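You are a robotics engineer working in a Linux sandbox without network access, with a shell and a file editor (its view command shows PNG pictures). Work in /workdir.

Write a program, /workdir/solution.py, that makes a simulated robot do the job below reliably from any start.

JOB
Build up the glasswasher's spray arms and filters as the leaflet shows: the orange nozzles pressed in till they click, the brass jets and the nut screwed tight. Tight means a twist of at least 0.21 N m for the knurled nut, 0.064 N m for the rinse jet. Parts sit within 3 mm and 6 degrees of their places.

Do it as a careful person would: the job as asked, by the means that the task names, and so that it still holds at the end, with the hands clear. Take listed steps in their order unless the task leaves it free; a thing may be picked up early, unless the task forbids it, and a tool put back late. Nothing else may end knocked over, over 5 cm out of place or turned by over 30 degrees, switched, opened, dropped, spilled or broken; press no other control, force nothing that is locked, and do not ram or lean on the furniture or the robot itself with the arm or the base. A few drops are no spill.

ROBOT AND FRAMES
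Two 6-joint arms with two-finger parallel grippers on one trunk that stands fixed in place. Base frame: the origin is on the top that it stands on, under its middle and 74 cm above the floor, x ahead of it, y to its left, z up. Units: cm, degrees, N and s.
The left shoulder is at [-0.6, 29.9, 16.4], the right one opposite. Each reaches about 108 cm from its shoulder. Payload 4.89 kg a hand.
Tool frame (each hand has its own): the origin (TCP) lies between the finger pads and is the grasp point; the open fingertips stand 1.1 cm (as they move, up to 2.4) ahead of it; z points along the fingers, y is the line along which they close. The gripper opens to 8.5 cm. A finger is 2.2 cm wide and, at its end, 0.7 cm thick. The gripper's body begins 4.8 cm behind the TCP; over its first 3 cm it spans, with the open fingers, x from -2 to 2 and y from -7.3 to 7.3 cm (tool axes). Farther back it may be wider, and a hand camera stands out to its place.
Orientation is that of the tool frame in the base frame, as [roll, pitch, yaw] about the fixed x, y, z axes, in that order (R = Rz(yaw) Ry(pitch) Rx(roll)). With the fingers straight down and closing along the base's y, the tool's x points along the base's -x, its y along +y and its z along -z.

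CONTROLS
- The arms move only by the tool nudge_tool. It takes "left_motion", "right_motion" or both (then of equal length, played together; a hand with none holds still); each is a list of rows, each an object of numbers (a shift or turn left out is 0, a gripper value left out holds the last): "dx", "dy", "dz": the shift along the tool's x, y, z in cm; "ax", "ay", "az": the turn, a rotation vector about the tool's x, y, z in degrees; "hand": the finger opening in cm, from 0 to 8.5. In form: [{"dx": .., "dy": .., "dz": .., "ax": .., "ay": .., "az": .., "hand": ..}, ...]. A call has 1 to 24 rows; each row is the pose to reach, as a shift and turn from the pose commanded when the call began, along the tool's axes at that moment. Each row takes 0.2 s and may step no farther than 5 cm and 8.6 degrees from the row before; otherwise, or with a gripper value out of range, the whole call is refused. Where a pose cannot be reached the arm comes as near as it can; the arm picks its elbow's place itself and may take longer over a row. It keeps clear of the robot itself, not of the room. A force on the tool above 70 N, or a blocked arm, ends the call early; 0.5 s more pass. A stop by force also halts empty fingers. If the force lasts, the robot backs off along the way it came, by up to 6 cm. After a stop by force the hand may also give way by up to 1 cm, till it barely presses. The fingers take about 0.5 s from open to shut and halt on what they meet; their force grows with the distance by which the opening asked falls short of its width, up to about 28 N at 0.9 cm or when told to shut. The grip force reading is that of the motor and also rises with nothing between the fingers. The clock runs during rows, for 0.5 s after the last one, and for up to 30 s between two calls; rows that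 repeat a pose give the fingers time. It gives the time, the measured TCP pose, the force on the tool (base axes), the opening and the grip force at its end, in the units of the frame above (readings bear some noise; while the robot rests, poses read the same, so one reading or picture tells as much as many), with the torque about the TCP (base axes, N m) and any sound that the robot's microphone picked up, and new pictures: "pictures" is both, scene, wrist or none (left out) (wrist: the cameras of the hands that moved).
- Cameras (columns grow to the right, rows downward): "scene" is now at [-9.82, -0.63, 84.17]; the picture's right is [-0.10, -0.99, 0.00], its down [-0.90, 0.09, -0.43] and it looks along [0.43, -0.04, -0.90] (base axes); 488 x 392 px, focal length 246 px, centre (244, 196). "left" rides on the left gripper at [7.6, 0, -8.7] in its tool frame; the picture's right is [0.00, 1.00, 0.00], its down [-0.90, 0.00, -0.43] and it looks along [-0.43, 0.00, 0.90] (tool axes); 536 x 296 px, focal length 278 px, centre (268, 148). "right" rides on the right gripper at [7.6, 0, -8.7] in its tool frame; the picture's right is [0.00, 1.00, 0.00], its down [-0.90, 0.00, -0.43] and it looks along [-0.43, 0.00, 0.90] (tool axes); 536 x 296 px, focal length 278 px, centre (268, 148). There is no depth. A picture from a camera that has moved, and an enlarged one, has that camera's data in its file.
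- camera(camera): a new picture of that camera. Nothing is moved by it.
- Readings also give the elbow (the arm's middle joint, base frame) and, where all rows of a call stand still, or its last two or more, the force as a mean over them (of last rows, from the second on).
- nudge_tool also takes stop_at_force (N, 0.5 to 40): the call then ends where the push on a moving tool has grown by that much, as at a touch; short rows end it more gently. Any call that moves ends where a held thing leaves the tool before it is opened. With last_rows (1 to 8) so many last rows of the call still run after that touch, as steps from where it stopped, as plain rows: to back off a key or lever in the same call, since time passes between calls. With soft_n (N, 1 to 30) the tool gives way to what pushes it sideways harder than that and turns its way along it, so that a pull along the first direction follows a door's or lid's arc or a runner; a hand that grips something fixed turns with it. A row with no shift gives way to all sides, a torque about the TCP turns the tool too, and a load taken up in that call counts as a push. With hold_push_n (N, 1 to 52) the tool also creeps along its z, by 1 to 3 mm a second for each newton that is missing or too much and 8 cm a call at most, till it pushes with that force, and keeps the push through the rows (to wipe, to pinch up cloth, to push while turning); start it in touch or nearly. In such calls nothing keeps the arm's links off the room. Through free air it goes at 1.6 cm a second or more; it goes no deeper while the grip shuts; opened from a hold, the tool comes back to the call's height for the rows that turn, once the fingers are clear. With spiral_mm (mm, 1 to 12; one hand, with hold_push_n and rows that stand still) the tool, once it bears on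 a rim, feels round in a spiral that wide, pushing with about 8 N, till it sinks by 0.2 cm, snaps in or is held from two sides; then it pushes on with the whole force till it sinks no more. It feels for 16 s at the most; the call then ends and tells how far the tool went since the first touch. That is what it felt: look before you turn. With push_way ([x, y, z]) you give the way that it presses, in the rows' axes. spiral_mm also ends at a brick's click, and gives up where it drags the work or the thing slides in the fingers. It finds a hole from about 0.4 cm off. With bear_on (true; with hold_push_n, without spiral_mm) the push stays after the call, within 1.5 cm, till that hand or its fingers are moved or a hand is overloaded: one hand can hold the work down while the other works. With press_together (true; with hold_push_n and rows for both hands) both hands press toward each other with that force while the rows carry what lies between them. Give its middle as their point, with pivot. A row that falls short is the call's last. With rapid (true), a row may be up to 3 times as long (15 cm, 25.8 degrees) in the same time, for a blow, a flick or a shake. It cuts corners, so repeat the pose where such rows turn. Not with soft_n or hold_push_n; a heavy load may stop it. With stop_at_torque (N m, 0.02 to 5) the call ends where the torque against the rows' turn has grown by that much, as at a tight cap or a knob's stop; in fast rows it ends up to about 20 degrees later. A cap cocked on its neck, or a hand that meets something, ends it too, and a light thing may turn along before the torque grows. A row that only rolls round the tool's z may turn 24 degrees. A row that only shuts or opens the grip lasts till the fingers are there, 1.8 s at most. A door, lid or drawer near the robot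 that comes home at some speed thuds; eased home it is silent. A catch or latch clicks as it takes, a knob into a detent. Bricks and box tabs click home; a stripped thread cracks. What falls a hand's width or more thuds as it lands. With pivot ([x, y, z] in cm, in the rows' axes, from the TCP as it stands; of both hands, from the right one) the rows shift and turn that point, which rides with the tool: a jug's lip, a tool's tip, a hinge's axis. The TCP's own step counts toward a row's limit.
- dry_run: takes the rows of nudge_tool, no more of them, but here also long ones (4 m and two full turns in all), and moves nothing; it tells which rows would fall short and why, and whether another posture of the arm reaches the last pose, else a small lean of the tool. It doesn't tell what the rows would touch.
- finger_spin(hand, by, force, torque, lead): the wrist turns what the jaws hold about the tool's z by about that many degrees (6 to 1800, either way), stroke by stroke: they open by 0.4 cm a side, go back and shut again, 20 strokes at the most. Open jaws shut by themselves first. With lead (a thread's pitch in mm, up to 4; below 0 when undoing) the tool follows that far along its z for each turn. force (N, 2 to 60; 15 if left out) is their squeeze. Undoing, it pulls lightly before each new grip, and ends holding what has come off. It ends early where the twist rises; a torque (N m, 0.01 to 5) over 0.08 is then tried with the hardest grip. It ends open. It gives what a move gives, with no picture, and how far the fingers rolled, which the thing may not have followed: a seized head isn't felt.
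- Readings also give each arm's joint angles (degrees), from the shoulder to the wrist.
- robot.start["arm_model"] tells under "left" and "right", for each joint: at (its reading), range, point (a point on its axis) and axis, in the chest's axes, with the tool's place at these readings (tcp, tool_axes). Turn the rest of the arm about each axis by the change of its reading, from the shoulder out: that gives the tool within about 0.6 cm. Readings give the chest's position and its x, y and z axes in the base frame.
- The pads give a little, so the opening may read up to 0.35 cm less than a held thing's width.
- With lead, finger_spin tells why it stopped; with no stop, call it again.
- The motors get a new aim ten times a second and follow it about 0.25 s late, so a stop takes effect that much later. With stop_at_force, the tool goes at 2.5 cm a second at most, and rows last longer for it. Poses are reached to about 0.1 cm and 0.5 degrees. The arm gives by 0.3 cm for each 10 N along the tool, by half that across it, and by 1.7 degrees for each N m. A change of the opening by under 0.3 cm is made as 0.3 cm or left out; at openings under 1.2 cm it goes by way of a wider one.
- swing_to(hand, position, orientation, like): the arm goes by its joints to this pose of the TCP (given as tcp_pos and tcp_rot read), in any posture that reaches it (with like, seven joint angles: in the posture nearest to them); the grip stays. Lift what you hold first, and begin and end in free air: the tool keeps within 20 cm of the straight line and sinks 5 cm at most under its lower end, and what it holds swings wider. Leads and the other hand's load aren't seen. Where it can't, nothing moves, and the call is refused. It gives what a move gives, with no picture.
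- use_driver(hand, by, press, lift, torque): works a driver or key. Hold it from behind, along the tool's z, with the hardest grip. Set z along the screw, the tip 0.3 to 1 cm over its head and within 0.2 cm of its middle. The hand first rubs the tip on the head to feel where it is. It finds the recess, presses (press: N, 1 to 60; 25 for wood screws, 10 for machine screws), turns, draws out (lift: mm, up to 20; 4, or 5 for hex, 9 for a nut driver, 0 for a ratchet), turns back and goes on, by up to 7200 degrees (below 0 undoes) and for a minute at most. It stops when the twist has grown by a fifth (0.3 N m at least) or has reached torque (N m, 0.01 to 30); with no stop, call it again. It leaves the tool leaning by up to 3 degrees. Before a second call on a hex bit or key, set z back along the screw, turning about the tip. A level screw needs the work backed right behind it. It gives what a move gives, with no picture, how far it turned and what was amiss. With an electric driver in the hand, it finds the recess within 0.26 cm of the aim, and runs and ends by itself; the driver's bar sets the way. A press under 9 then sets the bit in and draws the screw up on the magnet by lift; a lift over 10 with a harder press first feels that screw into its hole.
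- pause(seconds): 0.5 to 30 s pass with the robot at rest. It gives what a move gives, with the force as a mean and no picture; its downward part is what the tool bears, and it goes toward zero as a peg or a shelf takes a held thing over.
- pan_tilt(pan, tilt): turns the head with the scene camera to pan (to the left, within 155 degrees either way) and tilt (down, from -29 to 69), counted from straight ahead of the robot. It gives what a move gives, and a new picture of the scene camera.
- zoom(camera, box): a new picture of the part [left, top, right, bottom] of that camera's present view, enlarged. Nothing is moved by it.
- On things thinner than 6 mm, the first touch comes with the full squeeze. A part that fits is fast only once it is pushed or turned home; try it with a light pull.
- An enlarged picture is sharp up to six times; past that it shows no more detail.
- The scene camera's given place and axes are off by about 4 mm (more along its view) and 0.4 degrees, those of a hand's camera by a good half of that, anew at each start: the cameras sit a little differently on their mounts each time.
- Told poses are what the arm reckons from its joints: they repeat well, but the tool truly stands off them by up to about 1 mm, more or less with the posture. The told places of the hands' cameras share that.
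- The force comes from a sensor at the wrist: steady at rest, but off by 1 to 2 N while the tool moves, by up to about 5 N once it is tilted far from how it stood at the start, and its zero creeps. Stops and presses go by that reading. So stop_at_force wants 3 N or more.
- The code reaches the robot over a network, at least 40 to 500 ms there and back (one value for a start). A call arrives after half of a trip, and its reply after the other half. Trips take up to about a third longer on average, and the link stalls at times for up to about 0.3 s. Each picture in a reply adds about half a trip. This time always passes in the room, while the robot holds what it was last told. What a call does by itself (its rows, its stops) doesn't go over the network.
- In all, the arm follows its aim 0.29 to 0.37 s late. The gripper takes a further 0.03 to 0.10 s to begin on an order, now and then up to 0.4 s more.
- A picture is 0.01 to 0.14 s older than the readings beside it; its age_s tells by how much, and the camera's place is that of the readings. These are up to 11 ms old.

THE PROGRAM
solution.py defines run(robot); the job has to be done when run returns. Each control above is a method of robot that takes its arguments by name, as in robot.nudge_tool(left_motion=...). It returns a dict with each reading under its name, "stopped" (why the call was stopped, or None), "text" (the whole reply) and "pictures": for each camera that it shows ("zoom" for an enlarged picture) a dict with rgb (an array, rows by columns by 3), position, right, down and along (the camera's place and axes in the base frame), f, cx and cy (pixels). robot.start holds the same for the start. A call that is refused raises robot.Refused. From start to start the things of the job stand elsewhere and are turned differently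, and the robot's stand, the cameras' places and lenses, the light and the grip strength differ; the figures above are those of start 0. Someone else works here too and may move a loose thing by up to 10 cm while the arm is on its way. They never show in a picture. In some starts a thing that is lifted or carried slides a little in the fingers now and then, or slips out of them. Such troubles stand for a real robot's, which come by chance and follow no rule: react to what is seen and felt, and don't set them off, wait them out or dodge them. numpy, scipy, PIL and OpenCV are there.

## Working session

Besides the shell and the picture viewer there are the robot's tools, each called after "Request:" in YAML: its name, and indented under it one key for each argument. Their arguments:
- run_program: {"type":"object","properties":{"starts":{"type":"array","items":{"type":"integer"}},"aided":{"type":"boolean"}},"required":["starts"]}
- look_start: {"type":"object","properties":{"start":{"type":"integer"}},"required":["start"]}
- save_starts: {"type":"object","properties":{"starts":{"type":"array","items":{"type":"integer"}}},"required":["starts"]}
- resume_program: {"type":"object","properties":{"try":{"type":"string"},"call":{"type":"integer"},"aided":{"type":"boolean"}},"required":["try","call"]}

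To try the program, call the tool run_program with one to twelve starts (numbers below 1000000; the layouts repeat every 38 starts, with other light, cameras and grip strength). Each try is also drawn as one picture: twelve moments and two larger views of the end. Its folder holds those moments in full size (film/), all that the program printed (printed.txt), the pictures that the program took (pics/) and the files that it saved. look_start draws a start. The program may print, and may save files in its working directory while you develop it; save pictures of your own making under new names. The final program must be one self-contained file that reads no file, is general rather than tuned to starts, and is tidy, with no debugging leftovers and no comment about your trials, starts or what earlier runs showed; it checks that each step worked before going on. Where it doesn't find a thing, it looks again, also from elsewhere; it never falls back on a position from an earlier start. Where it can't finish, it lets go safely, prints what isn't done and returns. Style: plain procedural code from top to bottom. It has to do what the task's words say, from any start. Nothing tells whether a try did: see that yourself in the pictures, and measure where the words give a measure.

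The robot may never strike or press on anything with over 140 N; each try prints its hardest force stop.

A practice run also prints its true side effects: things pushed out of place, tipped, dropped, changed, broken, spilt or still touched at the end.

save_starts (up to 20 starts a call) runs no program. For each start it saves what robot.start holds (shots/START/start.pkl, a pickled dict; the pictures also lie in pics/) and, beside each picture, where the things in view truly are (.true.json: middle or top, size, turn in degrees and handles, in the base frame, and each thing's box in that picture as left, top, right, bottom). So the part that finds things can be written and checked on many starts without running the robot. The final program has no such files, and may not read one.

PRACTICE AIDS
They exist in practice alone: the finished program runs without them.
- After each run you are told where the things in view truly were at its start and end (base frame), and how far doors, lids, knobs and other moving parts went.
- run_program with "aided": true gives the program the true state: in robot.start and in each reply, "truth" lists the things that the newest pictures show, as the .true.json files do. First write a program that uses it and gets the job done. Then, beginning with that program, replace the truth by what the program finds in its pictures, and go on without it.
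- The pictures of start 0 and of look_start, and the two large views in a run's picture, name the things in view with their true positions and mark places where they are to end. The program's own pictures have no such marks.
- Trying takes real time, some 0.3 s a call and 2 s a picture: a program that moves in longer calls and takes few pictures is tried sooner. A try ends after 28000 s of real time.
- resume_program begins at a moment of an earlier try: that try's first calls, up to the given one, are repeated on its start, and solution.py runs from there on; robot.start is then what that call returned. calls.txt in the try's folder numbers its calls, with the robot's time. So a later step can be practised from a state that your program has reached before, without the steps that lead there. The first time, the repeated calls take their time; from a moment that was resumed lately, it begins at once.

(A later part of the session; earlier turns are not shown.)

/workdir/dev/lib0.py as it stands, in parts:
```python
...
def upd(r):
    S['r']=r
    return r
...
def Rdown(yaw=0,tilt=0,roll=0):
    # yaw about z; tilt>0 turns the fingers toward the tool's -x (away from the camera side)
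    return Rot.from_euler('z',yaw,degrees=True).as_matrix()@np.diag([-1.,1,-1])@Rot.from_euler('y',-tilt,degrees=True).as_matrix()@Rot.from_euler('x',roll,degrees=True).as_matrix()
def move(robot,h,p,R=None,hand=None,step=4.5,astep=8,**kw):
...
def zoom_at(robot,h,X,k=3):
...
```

Request:
run_program:
  starts: [0]
  aided: true

```text
start 0: the program ran to its end; ended at 18 s after 8 calls; force stops 0; side effects: none; picture: runs/003_start0/film.png
truly, at the start (base frame, cm): sump plate middle [30.9, 2.5, 8.9], turned -90.0 degrees; overflow pipe middle [41.7, -17.8, 5.7], turned -95.0 degrees; bearing ring middle [27.7, -29.2, 1.7], turned -12.0 degrees; wash arm middle [27.6, 20.1, 2.4], turned 179.0 degrees; spacer sleeve middle [37.0, -37.4, 1.1], turned -79.0 degrees; rinse arm middle [40.1, 31.5, 2.2], turned 5.0 degrees; thrust washer middle [53.2, -29.4, 0.5], turned 111.0 degrees; knurled nut middle [16.9, -18.7, 2.2], turned 53.0 degrees; wash nozzle middle [19.4, 26.7, 2.0], turned 1.0 degrees; spray arm leaflet middle [56.4, 1.0, 13.3], turned -90.0 degrees; blue parts board middle [30.5, 1.0, 1.4], turned -90.0 degrees
truly, at the end (base frame, cm): sump plate middle [30.9, 2.5, 8.9], turned -90.0 degrees; filter cup middle [19.6, -36.6, 2.6], turned 87.0 degrees; fine sieve middle [26.0, -40.0, 2.1], turned 5.0 degrees; overflow pipe middle [41.7, -17.8, 5.7], turned -95.0 degrees; bearing ring middle [27.7, -29.2, 1.7], turned -12.0 degrees; wash arm middle [27.6, 20.1, 2.4], turned 179.0 degrees; spacer sleeve middle [37.0, -37.4, 1.1], turned -79.0 degrees; rinse arm middle [40.1, 31.5, 2.2], turned 5.0 degrees; thrust washer middle [53.2, -29.4, 0.5], turned 111.0 degrees; knurled nut middle [16.9, -18.7, 2.2], turned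 53.0 degrees; wash nozzle middle [15.3, -3.0, 0.8], turned 36.0 degrees; wash nozzle middle [19.4, 26.7, 2.0], turned 1.0 degrees; wash nozzle middle [9.6, 3.2, 0.8], turned 7.0 degrees; wash nozzle middle [9.7, -5.1, 0.8], turned 81.0 degrees; wash nozzle middle [10.2, 15.8, 0.8], turned -56.0 degrees; blue parts board middle [30.5, 1.0, 1.4], turned -90.0 degrees

   T wash nozzle [10.2, 15.8, 0.8] [1.6, 1.6, 2.3] -56.0 90 {}
   T wash nozzle [15.3, -27.0, 1.2] [1.6, 1.6, 2.3] 67.0 180 {}
move right [ 18. -12.  10.] err [0.05 0.03 0.01] [ 0.  -0.   0.1] None [43.7, -17.0, 0.0, 142.6, 125.7, 90.0, -46.4] t 13.4
   T sump plate [30.9, 2.5, 8.9] [28.0, 18.0, 15.4] -90.0 0 {}
   T overflow pipe [41.7, -17.8, 5.7] [2.4, 2.3, 9.0] -95.0 0 {}
   T bearing ring [27.7, -29.2, 1.7] [4.2, 4.2, 1.0] -12.0 0 {}
   T wash arm [27.6, 20.1, 2.4] [24.0, 3.0, 2.4] 179.0 0 {}
   T spacer sleeve [37.0, -37.4, 1.1] [3.3, 3.3, 2.2] -79.0 0 {}
   T rinse arm [40.1, 31.5, 2.2] [24.0, 2.4, 2.0] 5.0 0 {}
   T thrust washer [53.2, -29.4, 0.5] [2.8, 2.8, 1.0] 111.0 0 {}
   T knurled nut [16.9, -18.7, 2.2] [3.2, 3.2, 1.9] 53.0 0 {}
   T wash nozzle [15.3, -3.0, 0.8] [1.6, 1.6, 2.3] 36.0 90 {}
   T wash nozzle [19.4, 26.7, 2.0] [1.6, 1.6, 2.3] 1.0 90 {}
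   T wash nozzle [9.6, 3.2, 0.8] [1.6, 1.6, 2.3] 7.0 90 {}
   T wash nozzle [9.7, -5.1, 0.8] [1.6, 1.6, 2.3] 81.0 90 {}
   T rinse jet [25.2, -14.1, 2.2] [1.8, 1.8, 1.9] 141.0 0 {}
   T rinse jet [15.1, -9.3, 0.9] [1.8, 1.8, 1.9] -88.0 90 {}
   T rinse jet [10.7, -14.3, 1.0] [1.8, 1.8, 1.9] -169.0 0 {}
   T blue parts board [30.5, 1.0, 1.4] [72.0, 28.0, 2.8] -90.0 0 {}
move right [ 18. -12.  25.] err [ 0.   -0.13  0.  ] [ 0.2 -0.1 -0.1] None [43.5, -27.7, 0.0, 124.8, 97.3, 90.0, -46.4] t 15.2
move right [31.   2.5 24. ] err [ 0.09  0.03 -0.05] [-0.1  0.1 -0.1] None [45.4, 2.2, 0.0, 103.6, 105.6, 90.0, -44.5] t 17.2
   T sump plate [30.9, 2.5, 8.9] [28.0, 18.0, 15.4] -90.0 0 {}
   T filter cup [19.6, -36.6, 2.6] [4.8, 4.8, 3.8] 87.0 22 {}
   T fine sieve [26.0, -40.0, 2.1] [4.0, 4.0, 4.2] 5.0 0 {}
   T overflow pipe [41.7, -17.8, 5.7] [2.4, 2.3, 9.0] -95.0 0 {}
   T bearing ring [27.7, -29.2, 1.7] [4.2, 4.2, 1.0] -12.0 0 {}
   T wash arm [27.6, 20.1, 2.4] [24.0, 3.0, 2.4] 179.0 0 {}
   T spacer sleeve [37.0, -37.4, 1.1] [3.3, 3.3, 2.2] -79.0 0 {}
   T rinse arm [40.1, 31.5, 2.2] [24.0, 2.4, 2.0] 5.0 0 {}
   T thrust washer [53.2, -29.4, 0.5] [2.8, 2.8, 1.0] 111.0 0 {}
   T knurled nut [16.9, -18.7, 2.2] [3.2, 3.2, 1.9] 53.0 0 {}
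   T wash nozzle [15.3, -3.0, 0.8] [1.6, 1.6, 2.3] 36.0 90 {}
   T wash nozzle [19.4, 26.7, 2.0] [1.6, 1.6, 2.3] 1.0 90 {}
   T wash nozzle [9.6, 3.2, 0.8] [1.6, 1.6, 2.3] 7.0 90 {}
   T wash nozzle [9.7, -5.1, 0.8] [1.6, 1.6, 2.3] 81.0 90 {}
   T wash nozzle [10.2, 15.8, 0.8] [1.6, 1.6, 2.3] -56.0 90 {}
   T blue parts board [30.5, 1.0, 1.4] [72.0, 28.0, 2.8] -90.0 0 {}
```

```bash
cd /workdir; cat > dev/mont.py <<'E'
import sys,glob
from PIL import Image, ImageDraw
def mont(files,out,cols=3,scale=1):
    ims=[Image.open(f).convert('RGB') for f in files]
    w=max(i.size[0] for i in ims);h=max(i.size[1] for i in ims)
    rows=(len(ims)+cols-1)//cols
    W=Image.new('RGB',(w*min(cols,len(ims)),h*rows))
    for k,(i,f) in enumerate(zip(ims,files)):
        ImageDraw.Draw(i).text((3,3),f.split('/')[-1][:-4],fill=(255,255,0))
        W.paste(i,((k%cols)*w,(k//cols)*h))
    if scale!=1: W=W.resize((int(W.size[0]*scale),int(W.size[1]*scale)),Image.LANCZOS)
    W.save(out)
if __name__=='__main__':
    d=sys.argv[1]; a=int(sys.argv[2]); b=int(sys.argv[3]); cols=int(sys.argv[4]) if len(sys.argv)>4 else 3
    sc=float(sys.argv[5]) if len(sys.argv)>5 else 1
    fs=[f for f in sorted(glob.glob(d+'/pics/*.png')) if a<=int(f.split('/')[-1].split('_')[0])<=b]
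    print(len(fs)); mont(fs,'/workdir/tmp/m.png',cols,sc)
E
python3 dev/mont.py runs/003_start0 1 99; grep -v '^   T' runs/003_start0/printed.txt | cut -c1-250; grep 'T rinse jet\|T wash noz' runs/003_start0/printed.txt | sort -u
```

```text
7
move left [50.  0. 38.] err [-0.07  0.04  0.01] [-0.1 -0.3  0.1] None [31.0, 13.9, 0.0, 69.5, 83.7, 90.1, 31.0] t 1.2
move left [32. 25. 30.] err [ 0.   -0.08  0.06] [ 0.1  0.2 -0. ] None [7.8, -29.6, 0.0, 118.2, 88.4, 90.0, 7.9] t 3.9
clock: 3.9
left_tcp_pos: [32.0, 24.92, 30.06]
left_tcp_rot: [179.9, -0.2, 180.0]
left_wrist_force: [-0.1, 0.1, -0.3]
left_wrist_torque: [-0.02, -0.02, -0.01]
left_gripper_width: 8.52
left_gripper_force: 0.1
left_joint angles: [7.8, -29.6, 0.0, 118.2, 88.4, 90.0, 7.9]
left_elbow: [-14.9, 44.2, 53.28]
right_tcp_pos: [55.07, -49.24, 28.55]
right_tcp_rot: [180.0, 0.0, 180.0]
right_wrist_force: [0.3, 0.3, 0.2]
right_wrist_torque: [-0.05, 0.04, -0.01]
right_gripper_width: 8.52
right_gripper_force: 0.0
right_joint angles: [-24.1, -1.3, 0.0, 100.3, 99.0, 90.0, -24.1]
right_elbow: [5.39, -41.0, 58.89]
left joints allow a turn about the tool's z of: [180.0, -160.0]
chest position: [0.02, -0.0, 16.4]
chest axes: [[1.0, 0.0001, 0.0], [-0.0001, 1.0, 0.0], [0.0, 0.0, 1.0]]
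head pan, tilt: [-5.8, 64.2]
move right [ 40. -28.  30.] err [-0.08 -0.02  0.08] [-0.2 -0.2 -0. ] None [1.2, -20.7, 0.0, 113.5, 93.0, 90.2, 1.1] t 6.2
move right [ 28. -25.  25.] err [-0.03  0.02 -0.08] [0.3 0.  0. ] None [8.6, -35.8, 0.0, 128.4, 92.6, 89.7, 8.7] t 8.0
move right [ 20. -12.  20.] err [-0.03  0.01  0.07] [-0.39  0.2   0.2 ] None [34.4, -18.6, 0.0, 125.0, 93.5, 81.8, 33.4] t 9.9
move right [ 18. -12.  10.] err [0.05 0.03 0.01] [ 0.  -0.   0.1] None [43.7, -17.0, 0.0, 142.6, 125.7, 90.0, -46.4] t 13.4
move right [ 18. -12.  25.] err [ 0.   -0.13  0.  ] [ 0.2 -0.1 -0.1] None [43.5, -27.7, 0.0, 124.8, 97.3, 90.0, -46.4] t 15.2
move right [31.   2.5 24. ] err [ 0.09  0.03 -0.05] [-0.1  0.1 -0.1] None [45.4, 2.2, 0.0, 103.6, 105.6, 90.0, -44.5] t 17.2
   T rinse jet [10.7, -14.3, 1.0] [1.8, 1.8, 1.9] -169.0 0 {}
   T rinse jet [15.1, -9.3, 0.9] [1.8, 1.8, 1.9] -88.0 90 {}
   T rinse jet [22.3, -23.5, 2.2] [1.8, 1.8, 1.9] -136.0 0 {}
   T rinse jet [25.2, -14.1, 2.2] [1.8, 1.8, 1.9] 141.0 0 {}
   T wash nozzle [10.2, 15.8, 0.8] [1.6, 1.6, 2.3] -56.0 90 {}
   T wash nozzle [15.3, -27.0, 1.2] [1.6, 1.6, 2.3] 67.0 180 {}
   T wash nozzle [15.3, -3.0, 0.8] [1.6, 1.6, 2.3] 36.0 90 {}
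   T wash nozzle [19.4, 26.7, 2.0] [1.6, 1.6, 2.3] 1.0 90 {}
   T wash nozzle [9.6, 3.2, 0.8] [1.6, 1.6, 2.3] 7.0 90 {}
   T wash nozzle [9.7, -5.1, 0.8] [1.6, 1.6, 2.3] 81.0 90 {}
```

View /workdir/tmp/m.png

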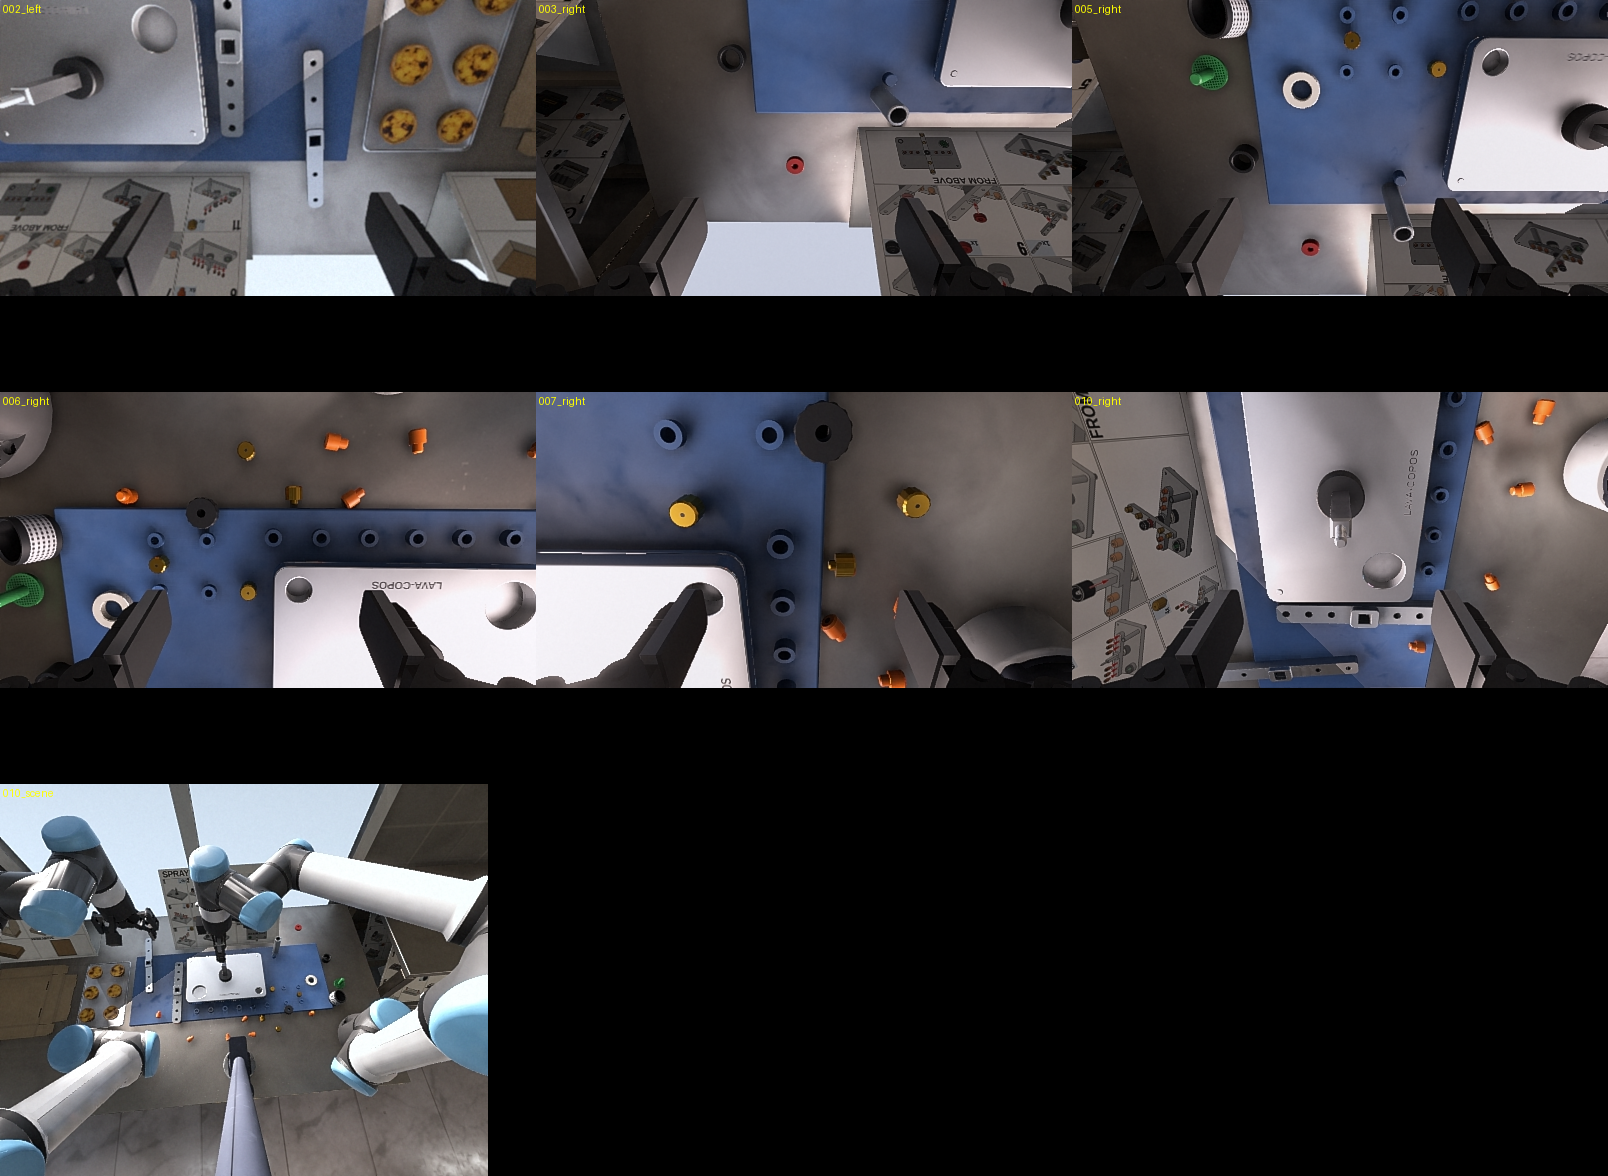

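```bash
cd /workdir; cat > dev/t2.py <<'E'
def look(robot,h,X,yaw,tilt,dist,k,side=0):
    R=Rdown(yaw,tilt)
    al=R@np.array([-.43,0,.9028])
    p=np.array(X)-al*dist-R@np.array([7.6,side,-8.7])
    move(robot,h,p,R)
    zoom_at(robot,h,X,k)
def run(robot):
    upd(robot.start)
    move(robot,'left',[50,0,38],Rdown(0))
    move(robot,'left',[40,30,36],Rdown(0))
    move(robot,'right',[40,-28,30],Rdown(0))
    look(robot,'right',[53.2,-29.4,.5],0,0,19,6)
    look(robot,'right',[37,-37.4,1.1],-45,0,20,6)
    look(robot,'right',[27.7,-29.2,1.7],-90,0,20,5)
    look(robot,'right',[26,-40,2],-45,-10,30,5)
    look(robot,'right',[19.6,-36.6,2.6],-90,-10,40,6)
    look(robot,'right',[41.7,-17.8,5.7],90,10,26,2.5)
    look(robot,'right',[16.9,-18.7,2.2],90,0,19,6)
    look(robot,'right',[15.1,-9.3,.9],90,-25,19,6)
    look(robot,'right',[10.7,-14.3,1],150,20,20,6)
    look(robot,'right',[15.3,-3,.8],126,-25,19,6)
    move(robot,'right',[25,-12,26],Rdown(90))
    look(robot,'right',[30.9,2.5,10],90,35,25,1.8)
    zoom_at(robot,'right',[30.9,2.5,14.5],5)
    zoom_at(robot,'right',[30.9,2.5,6],5)
    move(robot,'right',[25,-12,26],Rdown(90))
    look(robot,'right',[30.9,2.5,4],90,-25,38,1.3)
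    zoom_at(robot,'right',[30.9,2.5,16],6)
    zoom_at(robot,'right',[25,12,4],5)
    zoom_at(robot,'right',[25,-8,4],5)
    look(robot,'right',[27.6,20.1,3],90,-25,32,2)
    zoom_at(robot,'right',[27.6,20.1,3],6)
    look(robot,'right',[27.6,20.1,3],90,0,35,2.3)
    move(robot,'right',[20,-25,30],Rdown(100,30),pictures='wrist')
    move(robot,'right',[20,-25,35],Rdown(110,65),pictures='wrist')
    move(robot,'left',[35,15,30],Rdown(0),hand=1.6)
    move(robot,'right',[35,-15,35],Rdown(90,65),pictures='wrist')
    zoom_at(robot,'right',[32,15,38],2)
    move(robot,'left',[35,15,30],Rdown(90))
    zoom_at(robot,'right',[35,15,38],2)
    move(robot,'left',[35,15,30],Rdown(90),hand=8.5)
    zoom_at(robot,'right',[35,15,38],2)
E
cat dev/lib0.py dev/t2.py > solution.py
```

```text
(no output)
```

Request:
run_program:
  starts: [0]

```text
start 0: the program crashed; ended at 9 s after 5 calls; force stops 0; side effects: none; picture: runs/004_start0/film.png
truly, at the start (base frame, cm): sump plate middle [30.9, 2.5, 8.9], turned -90.0 degrees; overflow pipe middle [41.7, -17.8, 5.7], turned -95.0 degrees; bearing ring middle [27.7, -29.2, 1.7], turned -12.0 degrees; wash arm middle [27.6, 20.1, 2.4], turned 179.0 degrees; spacer sleeve middle [37.0, -37.4, 1.1], turned -79.0 degrees; rinse arm middle [40.1, 31.5, 2.2], turned 5.0 degrees; thrust washer middle [53.2, -29.4, 0.5], turned 111.0 degrees; knurled nut middle [16.9, -18.7, 2.2], turned 53.0 degrees; wash nozzle middle [19.4, 26.7, 2.0], turned 1.0 degrees; spray arm leaflet middle [56.4, 1.0, 13.3], turned -90.0 degrees; blue parts board middle [30.5, 1.0, 1.4], turned -90.0 degrees
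truly, at the end (base frame, cm): sump plate middle [30.9, 2.5, 8.9], turned -90.0 degrees; filter cup middle [19.6, -36.6, 2.6], turned 87.0 degrees; fine sieve middle [26.0, -40.0, 2.1], turned 5.0 degrees; overflow pipe middle [41.7, -17.8, 5.7], turned -95.0 degrees; bearing ring middle [27.7, -29.2, 1.7], turned -12.0 degrees; wash arm middle [27.6, 20.1, 2.4], turned 179.0 degrees; spacer sleeve middle [37.0, -37.4, 1.1], turned -79.0 degrees; rinse arm middle [40.1, 31.5, 2.2], turned 5.0 degrees; thrust washer middle [53.2, -29.4, 0.5], turned 111.0 degrees; knurled nut middle [16.9, -18.7, 2.2], turned 53.0 degrees; spray arm leaflet middle [56.4, 1.0, 13.3], turned -90.0 degrees; tart middle [38.4, 43.3, 1.4], turned 15.0 degrees; tart middle [30.0, 43.3, 1.4], turned -99.0 degrees; blue parts board middle [30.5, 1.0, 1.4], turned -90.0 degrees; tart middle [38.4, 51.6, 1.4], turned -42.0 degrees; baking tray middle [30.0, 47.4, 0.4], turned 90.0 degrees
move left [50.  0. 38.] err [-0.01  0.03  0.02] [-0.1 -0.3  0.1] None [31.0, 14.0, 0.0, 69.4, 83.6, 90.1, 31.0] t 1.2
move left [40. 30. 36.] err [-0.01 -0.02 -0.07] [-0.1  0.2  0. ] None [-2.4, -21.3, 0.0, 105.2, 83.7, 89.9, -2.4] t 3.7
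move right [ 40. -28.  30.] err [-0.1  -0.03 -0.04] [-0.2 -0.1 -0. ] None [1.1, -20.7, 0.0, 113.7, 93.1, 90.2, 1.1] t 5.9
move right [ 52.63 -29.4    8.95] err [-0.01  0.13 -0.  ] [0.  0.3 0. ] None [-0.8, 8.8, 0.0, 121.2, 129.7, 90.0, -0.9] t 8.0
Traceback (most recent call last):
  File "solution.py", line 56, in run
    look(robot,'right',[37,-37.4,1.1],-45,0,20,6)
    ~~~~^^^^^^^^^^^^^^^^^^^^^^^^^^^^^^^^^^^^^^^^^
  File "solution.py", line 48, in look
    move(robot,h,p,R)
    ~~~~^^^^^^^^^^^^^
  File "solution.py", line 14, in move
    p0,R0=pose(h)
          ~~~~^^^
  File "solution.py", line 9, in pose
    return np.array(r[h+'_tcp_pos'],float), Rot.from_euler('xyz',r[h+'_tcp_rot'],degrees=True).as_matrix()
                    ~^^^^^^^^^^^^^^
KeyError: 'right_tcp_pos'
```

```bash
cd /workdir; sed -i "s/    S\['r'\]=r$/    S.setdefault('r',{}).update(r)/" dev/lib0.py; cat dev/lib0.py dev/t2.py > solution.py
```

```text
(no output)
```

Request:
run_program:
  starts: [0]
  aided: true

```text
start 0: the program ran to its end; ended at 55 s after 48 calls; force stops 0; side effects: none; picture: runs/005_start0/film.png
truly, at the start (base frame, cm): sump plate middle [30.9, 2.5, 8.9], turned -90.0 degrees; overflow pipe middle [41.7, -17.8, 5.7], turned -95.0 degrees; bearing ring middle [27.7, -29.2, 1.7], turned -12.0 degrees; wash arm middle [27.6, 20.1, 2.4], turned 179.0 degrees; spacer sleeve middle [37.0, -37.4, 1.1], turned -79.0 degrees; rinse arm middle [40.1, 31.5, 2.2], turned 5.0 degrees; thrust washer middle [53.2, -29.4, 0.5], turned 111.0 degrees; knurled nut middle [16.9, -18.7, 2.2], turned 53.0 degrees; wash nozzle middle [19.4, 26.7, 2.0], turned 1.0 degrees; spray arm leaflet middle [56.4, 1.0, 13.3], turned -90.0 degrees; blue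 parts board middle [30.5, 1.0, 1.4], turned -90.0 degrees
truly, at the end (base frame, cm): sump plate middle [30.9, 2.5, 8.9], turned -90.0 degrees; filter cup middle [19.6, -36.6, 2.6], turned 87.0 degrees; fine sieve middle [26.0, -40.0, 2.1], turned 5.0 degrees; overflow pipe middle [41.7, -17.8, 5.7], turned -95.0 degrees; bearing ring middle [27.7, -29.2, 1.7], turned -12.0 degrees; wash arm middle [27.6, 20.1, 2.4], turned 179.0 degrees; spacer sleeve middle [37.0, -37.4, 1.1], turned -79.0 degrees; rinse arm middle [40.1, 31.5, 2.2], turned 5.0 degrees; thrust washer middle [53.2, -29.4, 0.5], turned 111.0 degrees; knurled nut middle [16.9, -18.7, 2.2], turned 53.0 degrees; wash nozzle middle [15.3, -3.0, 0.8], turned 36.0 degrees; wash nozzle middle [19.4, 26.7, 2.0], turned 1.0 degrees; wash nozzle middle [9.7, -5.1, 0.8], turned 81.0 degrees; wash nozzle middle [10.2, 15.8, 0.8], turned -56.0 degrees; wash nozzle middle [15.3, -27.0, 1.2], turned 67.0 degrees; rinse jet middle [22.3, -23.5, 2.2], turned -136.0 degrees
38.57  21.03] err [0.01 0.06 0.13] [-0.07 -0.07  0.2 ] None [-36.9, -49.1, 0.0, 135.5, 76.6, 88.7, 7.8] t 16.2
move right [ 19.6  -31.91  31.26] err [ 0.08  0.07 -0.05] [-0.2   0.39 -0.23] None [-38.9, -61.0, 0.0, 121.7, 54.3, 82.6, 51.0] t 18.9
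move right [ 41.7  -23.89  19.63] err [-10.52  -3.96   5.54] [  0.51 -15.28  84.85] None [-8.6, -37.2, 0.0, 128.7, 89.7, 79.6, 175.0] t 22.9
move right [ 16.9  -19.27  10.65] err [14.15 -8.65 14.41] [ 8.58 -7.93 85.56] None [-8.9, -37.6, 0.0, 128.9, 89.7, 79.5, 175.1] t 24.6
move right [15.1  -6.24  8.8 ] err [ 15.95 -21.68  16.27] [28.58 10.99 86.29] None [-8.9, -37.6, 0.0, 128.9, 89.7, 79.6, 175.1] t 26.3
move right [ 14.29 -16.37   9.45] err [ 16.58 -11.54  15.43] [  4.43 -21.53  23.66] None [-8.9, -37.9, 0.0, 129.4, 89.8, 79.6, 175.1] t 27.9
move right [13.5  -0.53  8.7 ] err [ 17.26 -27.38  16.17] [22.29 18.07 51.11] None [-8.9, -38.1, 0.0, 129.4, 89.6, 79.6, 175.1] t 29.6
move right [ 25. -12.  26.] err [  5.76 -15.91  -1.14] [ 8.54 -7.96 85.06] None [-9.0, -38.2, 0.0, 129.5, 89.7, 79.5, 175.6] t 31.3
move right [30.9  -8.04 19.55] err [ -0.19 -19.87   5.31] [-19.33 -33.27  78.44] None [-9.5, -38.3, 0.0, 129.4, 89.2, 79.1, 175.6] t 32.4
move right [ 25. -12.  26.] err [  5.69 -15.89  -1.14] [ 9.02 -8.1  84.41] None [-9.5, -38.3, 0.0, 129.5, 89.2, 79.1, 175.6] t 35.2
move right [30.9  5.4 30.9] err [ -0.32 -33.38  -6.04] [29.22 10.49 85.23] None [-9.7, -38.6, 0.0, 129.5, 89.0, 79.1, 175.4] t 36.4
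move right [27.6  23.05 23.9 ] err [  3.   -50.93   0.94] [29.59 10.09 85.31] None [-10.0, -38.6, 0.0, 129.6, 88.8, 78.6, 175.0] t 39.5
move right [27.6  12.65 25.9 ] err [  3.   -40.53  -1.06] [ 9.35 -8.54 83.88] None [-10.0, -38.7, 0.0, 129.7, 88.9, 78.6, 175.5] t 41.7
move right [ 20. -25.  30.] err [10.38 -2.99 -5.08] [-11.51 -30.47  68.65] None [-10.9, -39.1, 0.0, 129.6, 87.9, 78.2, 175.2] t 43.4
move right [ 20. -25.  35.] err [ 9.9  -3.07 -9.69] [-30.02 -56.1   47.65] None [-12.8, -39.0, 0.0, 128.6, 84.3, 76.9, 175.2] t 44.7
move left [35. 15. 30.] err [-0.03 -0.08  0.05] [-0.1 -0.   0.1] None [23.3, -16.1, 0.0, 110.5, 94.4, 90.0, 23.4] t 46.6
move right [ 35. -15.  35.] err [ -5.06 -13.11  -9.59] [-40.04 -51.19  64.85] None [-13.3, -38.9, 0.0, 128.4, 83.6, 76.5, 175.1] t 47.7
move left [35. 15. 30.] err [0.   0.02 0.03] [-0. -0.  0.] None [23.2, -16.1, 0.0, 110.5, 94.4, 90.0, 113.1] t 51.7
move left [35. 15. 30.] err [ 0.    0.03 -0.07] [-0.  -0.  -0.1] None [23.2, -16.1, 0.0, 110.7, 94.5, 90.0, 113.0] t 54.0
```

```bash
cd /workdir; cat > dev/lib0.py <<'E'
import numpy as np, pickle
from scipy.spatial.transform import Rotation as Rot
S={}
SIDE={'left':-1,'right':1}
FLIP=np.diag([-1.,1,-1])
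def rot(ax,a): return Rot.from_euler(ax,a,degrees=True).as_matrix()
def fk(h,q):
    s=SIDE[h]; A=rot('z',s*q[0]); b=np.array([6,-42.*s,16.4])
    el=b+A@(rot('y',q[1])@[0,0,42.5]); w1=el+A@(rot('y',q[1]+q[2])@[0,0,39.2])
    B=A@rot('y',q[1]+q[2]-q[3]); w=w1+B@[10,13.4*s,0]
    R=B@rot('x',-s*(q[4]-90))@FLIP@rot('z',s*q[5])
    return w+24.2*R[:,2],R
def ik(h,p,R):
    s=SIDE[h]; w=np.array(p)-24.2*R[:,2]-[6,-42.*s,16.4]
    r=np.hypot(w[0],w[1])
    if r<13.5: return None
    a=np.degrees(np.arctan2(w[1],w[0])-s*np.arcsin(13.4/r)); A=rot('z',a)
    phi,be,ga=Rot.from_matrix(A.T@R@FLIP).as_euler('YXZ',degrees=True)
    v=A.T@w-rot('y',phi)@[10,0,0]
    c=(v[0]**2+v[2]**2-42.5**2-39.2**2)/(2*42.5*39.2)
    if abs(c)>1: return None
    q3=np.arccos(c); q2=np.degrees(np.arctan2(v[0],v[2])-np.arctan2(39.2*np.sin(q3),42.5+39.2*c)); q3=np.degrees(q3)
    return np.array([s*a,q2,q3,q2+q3-phi,90-s*be,-s*ga])
def upd(r):
    S.setdefault('r',{}).update(r)
    return r
def pose(h):
    r=S['r']
    return np.array(r[h+'_tcp_pos'],float), Rot.from_euler('xyz',r[h+'_tcp_rot'],degrees=True).as_matrix()
def Rdown(yaw=0,tilt=0,roll=0):
    # yaw about z; tilt>0 turns the fingers toward the tool's -x (away from the camera side)
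    return rot('z',yaw)@FLIP@rot('y',-tilt)@rot('x',roll)
def move(robot,h,p,R=None,hand=None,step=4.5,astep=8,**kw):
    p0,R0=pose(h)
    if R is None: R=R0
    p=np.array(p,float)
    qa=ik(h,p0,R0); qb=ik(h,p,R)
    if qb is None or abs(qb[5])>174: print('NO IK',p,qb); return
    n=1
    while True:
        P=[(p0+(p-p0)*t,fk(h,qa+(qb-qa)*t)[1]) for t in np.linspace(0,1,n+1)]
        if max(np.linalg.norm(p-p0)/n/step,max(Rot.from_matrix(a[1].T@b[1]).magnitude()*57.3/astep for a,b in zip(P,P[1:])))<=1: break
        n+=1
    P=P[1:]
    while P:
        p0,R0=pose(h); rows=[]
        for a,B in P[:20]:
            a=R0.T@(a-p0); b=Rot.from_matrix(R0.T@B).as_rotvec(degrees=True)
            row=dict(dx=a[0],dy=a[1],dz=a[2],ax=b[0],ay=b[1],az=b[2])
            row={k:float(v) for k,v in row.items()}
            if hand is not None: row['hand']=hand
            rows.append(row)
        P=P[20:]
        r=upd(robot.nudge_tool(**{h+'_motion':rows},**kw))
        if r['stopped']: break
    p1,R1=pose(h)
    print('move',h,np.round(p,2),'err',np.round(p1-p,2),np.round(Rot.from_matrix(R1@R.T).as_rotvec(degrees=True),2),r['stopped'],r[h+'_joint angles'],np.round(qb,1),'t',r['clock'])
    return r
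def zoom_at(robot,h,X,k=3):
    p,R=pose(h)
    c=p+R@np.array([7.6,0,-8.7]); 
    al=R@np.array([-.43,0,.9028]);dn=R@np.array([-.9028,0,-.43]);rt=R@np.array([0,1.,0])
    v=np.array(X)-c
    u=268+277.5*(v@rt)/(v@al); w=148+277.5*(v@dn)/(v@al)
    a,b=268/k,148/k
    u=min(max(u,a),536-a);w=min(max(w,b),296-b)
    return upd(robot.zoom(camera=h,box=[float(u-a),float(w-b),float(u+a),float(w+b)]))
def show_truth(r):
    for t in r.get('truth',[]): print('   T',t['name'],t['centre'],t['size'],t['yaw'],t['tilt'],{k:v for k,v in t.items() if k not in('name','centre','size','yaw','tilt','box','foot_top_z')})
E
cat > tmp/k.py <<'E'
exec(open('dev/lib0.py').read())
for s in range(0,20,4):
    st=pickle.load(open('shots/%d/start.pkl'%s,'rb')); upd(st)
    for h in SIDE:
        q=np.delete(st['arm_model'][h]['at'],2); p,R=fk(h,q)
        print(np.round(p-pose(h)[0],2), np.round(ik(h,*pose(h))-q,2), st['arm_model'][h]['point'][0])
E
python3 tmp/k.py; cat dev/lib0.py dev/t2.py > solution.py
```

```text
[-0.01 -0.03 -0.03] [-0.01  0.01 -0.05 -0.08  0.03 -0.03] [6.0, 42.0, 0.0]
[-0.03 -0.01 -0.01] [ 0.03  0.03 -0.04  0.02  0.01  0.04] [6.0, -42.0, 0.0]
[ 0.01 -0.02  0.01] [-0.01 -0.03  0.05  0.02  0.    0.04] [6.0, 42.0, 0.0]
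[-0.01 -0.02 -0.  ] [ 0.02  0.04 -0.04 -0.05 -0.03 -0.03] [6.0, -42.0, 0.0]
[ 0.02 -0.01  0.  ] [ 0.   -0.04  0.05  0.02  0.    0.06] [6.0, 42.0, 0.0]
[-0.02 -0.01  0.  ] [ 0.02  0.04 -0.03 -0.02 -0.02 -0.02] [6.0, -42.0, 0.0]
[ 0.01 -0.02  0.02] [ 0.    0.01  0.01 -0.02  0.03  0.04] [6.0, 42.0, 0.0]
[-0.02 -0.    0.01] [ 0.02  0.02 -0.01  0.02  0.02 -0.01] [6.0, -42.0, 0.0]
[ 0.02 -0.02 -0.  ] [-0.01 -0.05  0.06  0.04  0.01 -0.02] [6.0, 42.0, 0.0]
[-0.01 -0.03 -0.  ] [ 0.05  0.01 -0.02 -0.    0.01  0.07] [6.0, -42.0, 0.0]
```

Request:
run_program:
  starts: [0]
  aided: true

```text
start 0: the program ran to its end; ended at 70 s after 49 calls; force stops 0; side effects: none; picture: runs/006_start0/film.png
truly, at the start (base frame, cm): sump plate middle [30.9, 2.5, 8.9], turned -90.0 degrees; overflow pipe middle [41.7, -17.8, 5.7], turned -95.0 degrees; bearing ring middle [27.7, -29.2, 1.7], turned -12.0 degrees; wash arm middle [27.6, 20.1, 2.4], turned 179.0 degrees; spacer sleeve middle [37.0, -37.4, 1.1], turned -79.0 degrees; rinse arm middle [40.1, 31.5, 2.2], turned 5.0 degrees; thrust washer middle [53.2, -29.4, 0.5], turned 111.0 degrees; knurled nut middle [16.9, -18.7, 2.2], turned 53.0 degrees; wash nozzle middle [19.4, 26.7, 2.0], turned 1.0 degrees; spray arm leaflet middle [56.4, 1.0, 13.3], turned -90.0 degrees; blue parts board middle [30.5, 1.0, 1.4], turned -90.0 degrees
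truly, at the end (base frame, cm): sump plate middle [30.9, 2.5, 8.9], turned -90.0 degrees; filter cup middle [19.6, -36.6, 2.6], turned 87.0 degrees; fine sieve middle [26.0, -40.0, 2.1], turned 5.0 degrees; overflow pipe middle [41.7, -17.8, 5.7], turned -95.0 degrees; bearing ring middle [27.7, -29.2, 1.7], turned -12.0 degrees; wash arm middle [27.6, 20.1, 2.4], turned 179.0 degrees; spacer sleeve middle [37.0, -37.4, 1.1], turned -79.0 degrees; rinse arm middle [40.1, 31.5, 2.2], turned 5.0 degrees; thrust washer middle [53.2, -29.4, 0.5], turned 111.0 degrees; knurled nut middle [16.9, -18.7, 2.2], turned 53.0 degrees; blue parts board middle [30.5, 1.0, 1.4], turned -90.0 degrees; spray arm leaflet middle [56.4, 1.0, 13.3], turned -90.0 degrees; tart middle [38.4, 43.3, 1.4], turned 15.0 degrees; tart middle [30.0, 43.3, 1.4], turned -99.0 degrees; tart middle [21.6, 43.3, 1.4], turned 147.0 degrees; baking tray middle [30.0, 47.4, 0.4], turned 90.0 degrees
[15.1  -6.24  8.8 ] err [ 0.    0.12 -0.05] [-0.3 -0.   0.2] None [62.3, 6.8, 0.0, 121.2, 105.3, 101.5, -25.5] [ 62.2   6.4 121.5 105.5 101.4 -25.5] t 31.1
move right [ 14.29 -16.37   9.45] err [-0.05 -0.05  0.05] [0.26 0.08 0.03] None [23.5, -30.5, 0.0, 148.9, 106.2, 73.8, -128.4] [  23.9  -30.1  148.9  106.7   74.  -127.8] t 34.7
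move right [13.5  -0.53  8.7 ] err [ 0.06 -0.01 -0.07] [-0.08 -0.06 -0.2 ] None [72.6, 10.9, 0.0, 118.5, 113.7, 109.8, -50.4] [ 72.7  10.8 118.5 113.7 109.8 -50.6] t 37.8
move right [ 25. -12.  26.] err [ 0.04 -0.02 -0.03] [-0.1  0.3 -0.1] None [35.4, -21.8, 0.0, 120.1, 98.0, 89.9, -54.6] [ 35.5 -22.  120.2  98.2  90.  -54.5] t 40.4
move right [30.9  -8.04 19.55] err [0.03 0.1  0.09] [-0.2  -0.16  0.19] None [14.4, -21.2, 0.0, 138.9, 127.6, 56.4, -72.8] [ 14.1 -21.4 139.2 127.5  56.2 -72.9] t 42.4
move right [ 25. -12.  26.] err [ 0.   -0.03 -0.04] [ 0.3 -0.1 -0.1] None [35.3, -22.2, 0.0, 120.5, 98.6, 89.8, -54.6] [ 35.5 -22.  120.2  98.2  90.  -54.5] t 45.8
move right [30.9  5.4 30.9] err [-0.03 -0.02 -0.12] [ 0.    0.09 -0.04] None [54.3, 17.5, 0.0, 73.5, 70.2, 104.2, -33.0] [ 54.3  17.5  73.3  70.1 104.3 -33.1] t 47.9
move right [27.6  23.05 23.9 ] err [ 1.45 -7.81  2.99] [-0.1   0.09 -0.14] None [60.3, 30.6, 0.0, 60.0, 68.4, 102.0, -27.3] [ 64.1  42.6  44.4  64.3 100.6 -23.7] t 51.5
move right [27.6  12.65 25.9 ] err [ 0.03 -0.07  0.16] [ 0.1 -0.2  0.2] None [55.2, 11.8, 0.0, 89.7, 101.7, 90.1, -35.0] [ 55.3  12.   89.6 101.6  90.  -34.7] t 54.3
move right [ 20. -25.  30.] err [ 0.06  0.14 -0.02] [-0.1  -0.02 -0.1 ] None [-34.1, -56.0, 0.0, 124.3, 46.4, 69.0, -138.1] [ -35.   -56.2  124.2   45.8   69.3 -139.1] t 57.5
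move right [ 20. -25.  35.] err [ 0.04 -0.11  0.01] [ 0.25  0.18 -0.02] None [-47.6, -37.9, 0.0, 121.8, 20.4, 69.8, -170.1] [ -47.5  -38.2  121.8   20.4   69.7 -170. ] t 59.7
move left [35. 15. 30.] err [-0.06 -0.05  0.02] [0.3 0.3 0.1] None [23.4, -15.9, 0.0, 110.3, 94.0, 90.2, 23.5] [ 23.2 -16.1 110.5  94.4  90.   23.2] t 61.6
move right [ 35. -15.  35.] err [-0.07  0.04  0.03] [-0.1   0.08  0.48] None [-17.0, -29.9, 0.0, 123.6, 61.1, 30.3, -126.5] [ -17.2  -30.2  123.9   61.4   30.  -126.2] t 63.5
move left [35. 15. 30.] err [-0.03  0.01 -0.06] [-0.  -0.4 -0.2] None [23.3, -16.4, 0.0, 110.9, 94.9, 90.1, 113.0] [ 23.2 -16.1 110.5  94.4  90.  113.2] t 67.6
move left [35. 15. 30.] err [0.06 0.01 0.06] [-0.   0.1  0.1] None [23.1, -16.0, 0.0, 110.4, 94.3, 90.0, 113.2] [ 23.2 -16.1 110.5  94.4  90.  113.2] t 69.8
```

```bash
cd /workdir; python3 dev/mont.py runs/006_start0 1 36; cut -c1-100 runs/006_start0/printed.txt | head -14
```

```text
13
move left [50.  0. 38.] err [-0.01  0.03  0.02] [-0.1 -0.3  0.1] None [31.0, 14.0, 0.0, 69.4, 83.6, 
move left [40. 30. 36.] err [-0.02 -0.07 -0.04] [-0.1  0.2  0. ] None [-2.3, -21.3, 0.0, 105.1, 83.6
move right [ 40. -28.  30.] err [-0.11 -0.05  0.05] [-0.2 -0.2 -0. ] None [1.1, -20.8, 0.0, 113.6, 9
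move right [ 52.63 -29.4    8.95] err [-0.05  0.12 -0.13] [0.  0.3 0. ] None [-0.9, 8.9, 0.0, 121.4,
move right [ 36.29 -36.69  10.46] err [ 0.03  0.04 -0.08] [ 0.14 -0.14 -0.  ] None [-16.0, -20.8, 0.
move right [ 27.7  -28.2   11.06] err [ 0.01 -0.09  0.06] [ 0.2  0.1 -0.1] None [0.7, -34.0, 0.0, 14
move right [ 24.57 -38.57  21.03] err [0.04 0.05 0.09] [-0.07 -0.21  0.08] None [-37.1, -49.2, 0.0, 
move right [ 19.6  -31.91  31.26] err [ 0.04  0.03 -0.06] [ 0.1   0.1  -0.08] None [-40.9, -61.6, 0.
move right [ 41.7  -23.89  19.63] err [ 0.01 -0.07 -0.03] [0.  0.  0.2] None [0.7, -14.6, 0.0, 125.7
move right [ 16.9  -19.27  10.65] err [ 0.02  0.09 -0.09] [ 0.3 -0.3 -0.3] None [32.4, -34.7, 0.0, 1
move right [15.1  -6.24  8.8 ] err [ 0.    0.12 -0.05] [-0.3 -0.   0.2] None [62.3, 6.8, 0.0, 121.2,
move right [ 14.29 -16.37   9.45] err [-0.05 -0.05  0.05] [0.26 0.08 0.03] None [23.5, -30.5, 0.0, 1
move right [13.5  -0.53  8.7 ] err [ 0.06 -0.01 -0.07] [-0.08 -0.06 -0.2 ] None [72.6, 10.9, 0.0, 11
move right [ 25. -12.  26.] err [ 0.04 -0.02 -0.03] [-0.1  0.3 -0.1] None [35.4, -21.8, 0.0, 120.1, 
```

View /workdir/tmp/m.png

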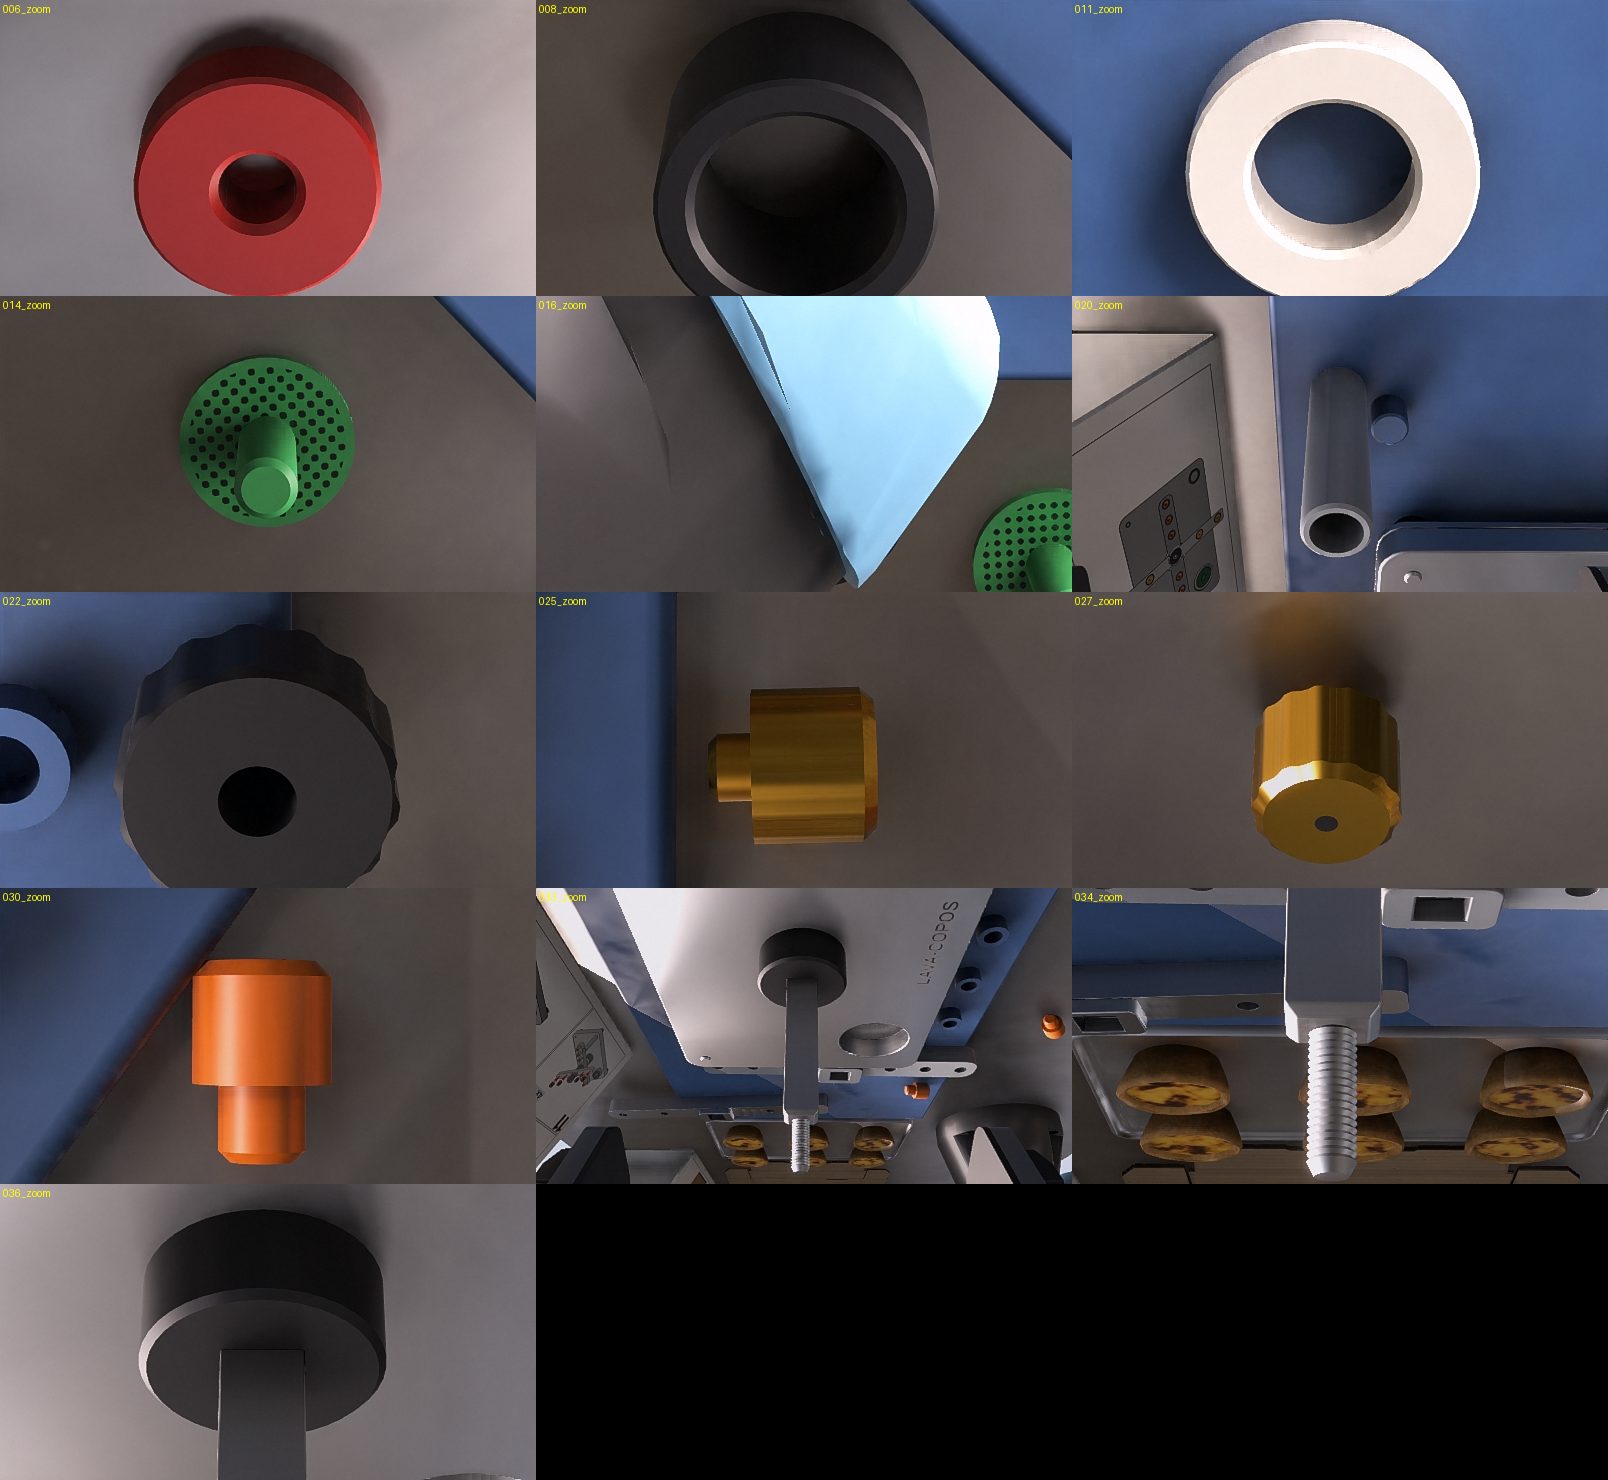

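```bash
cd /workdir; python3 dev/mont.py runs/006_start0 37 99
```

```text
13
```

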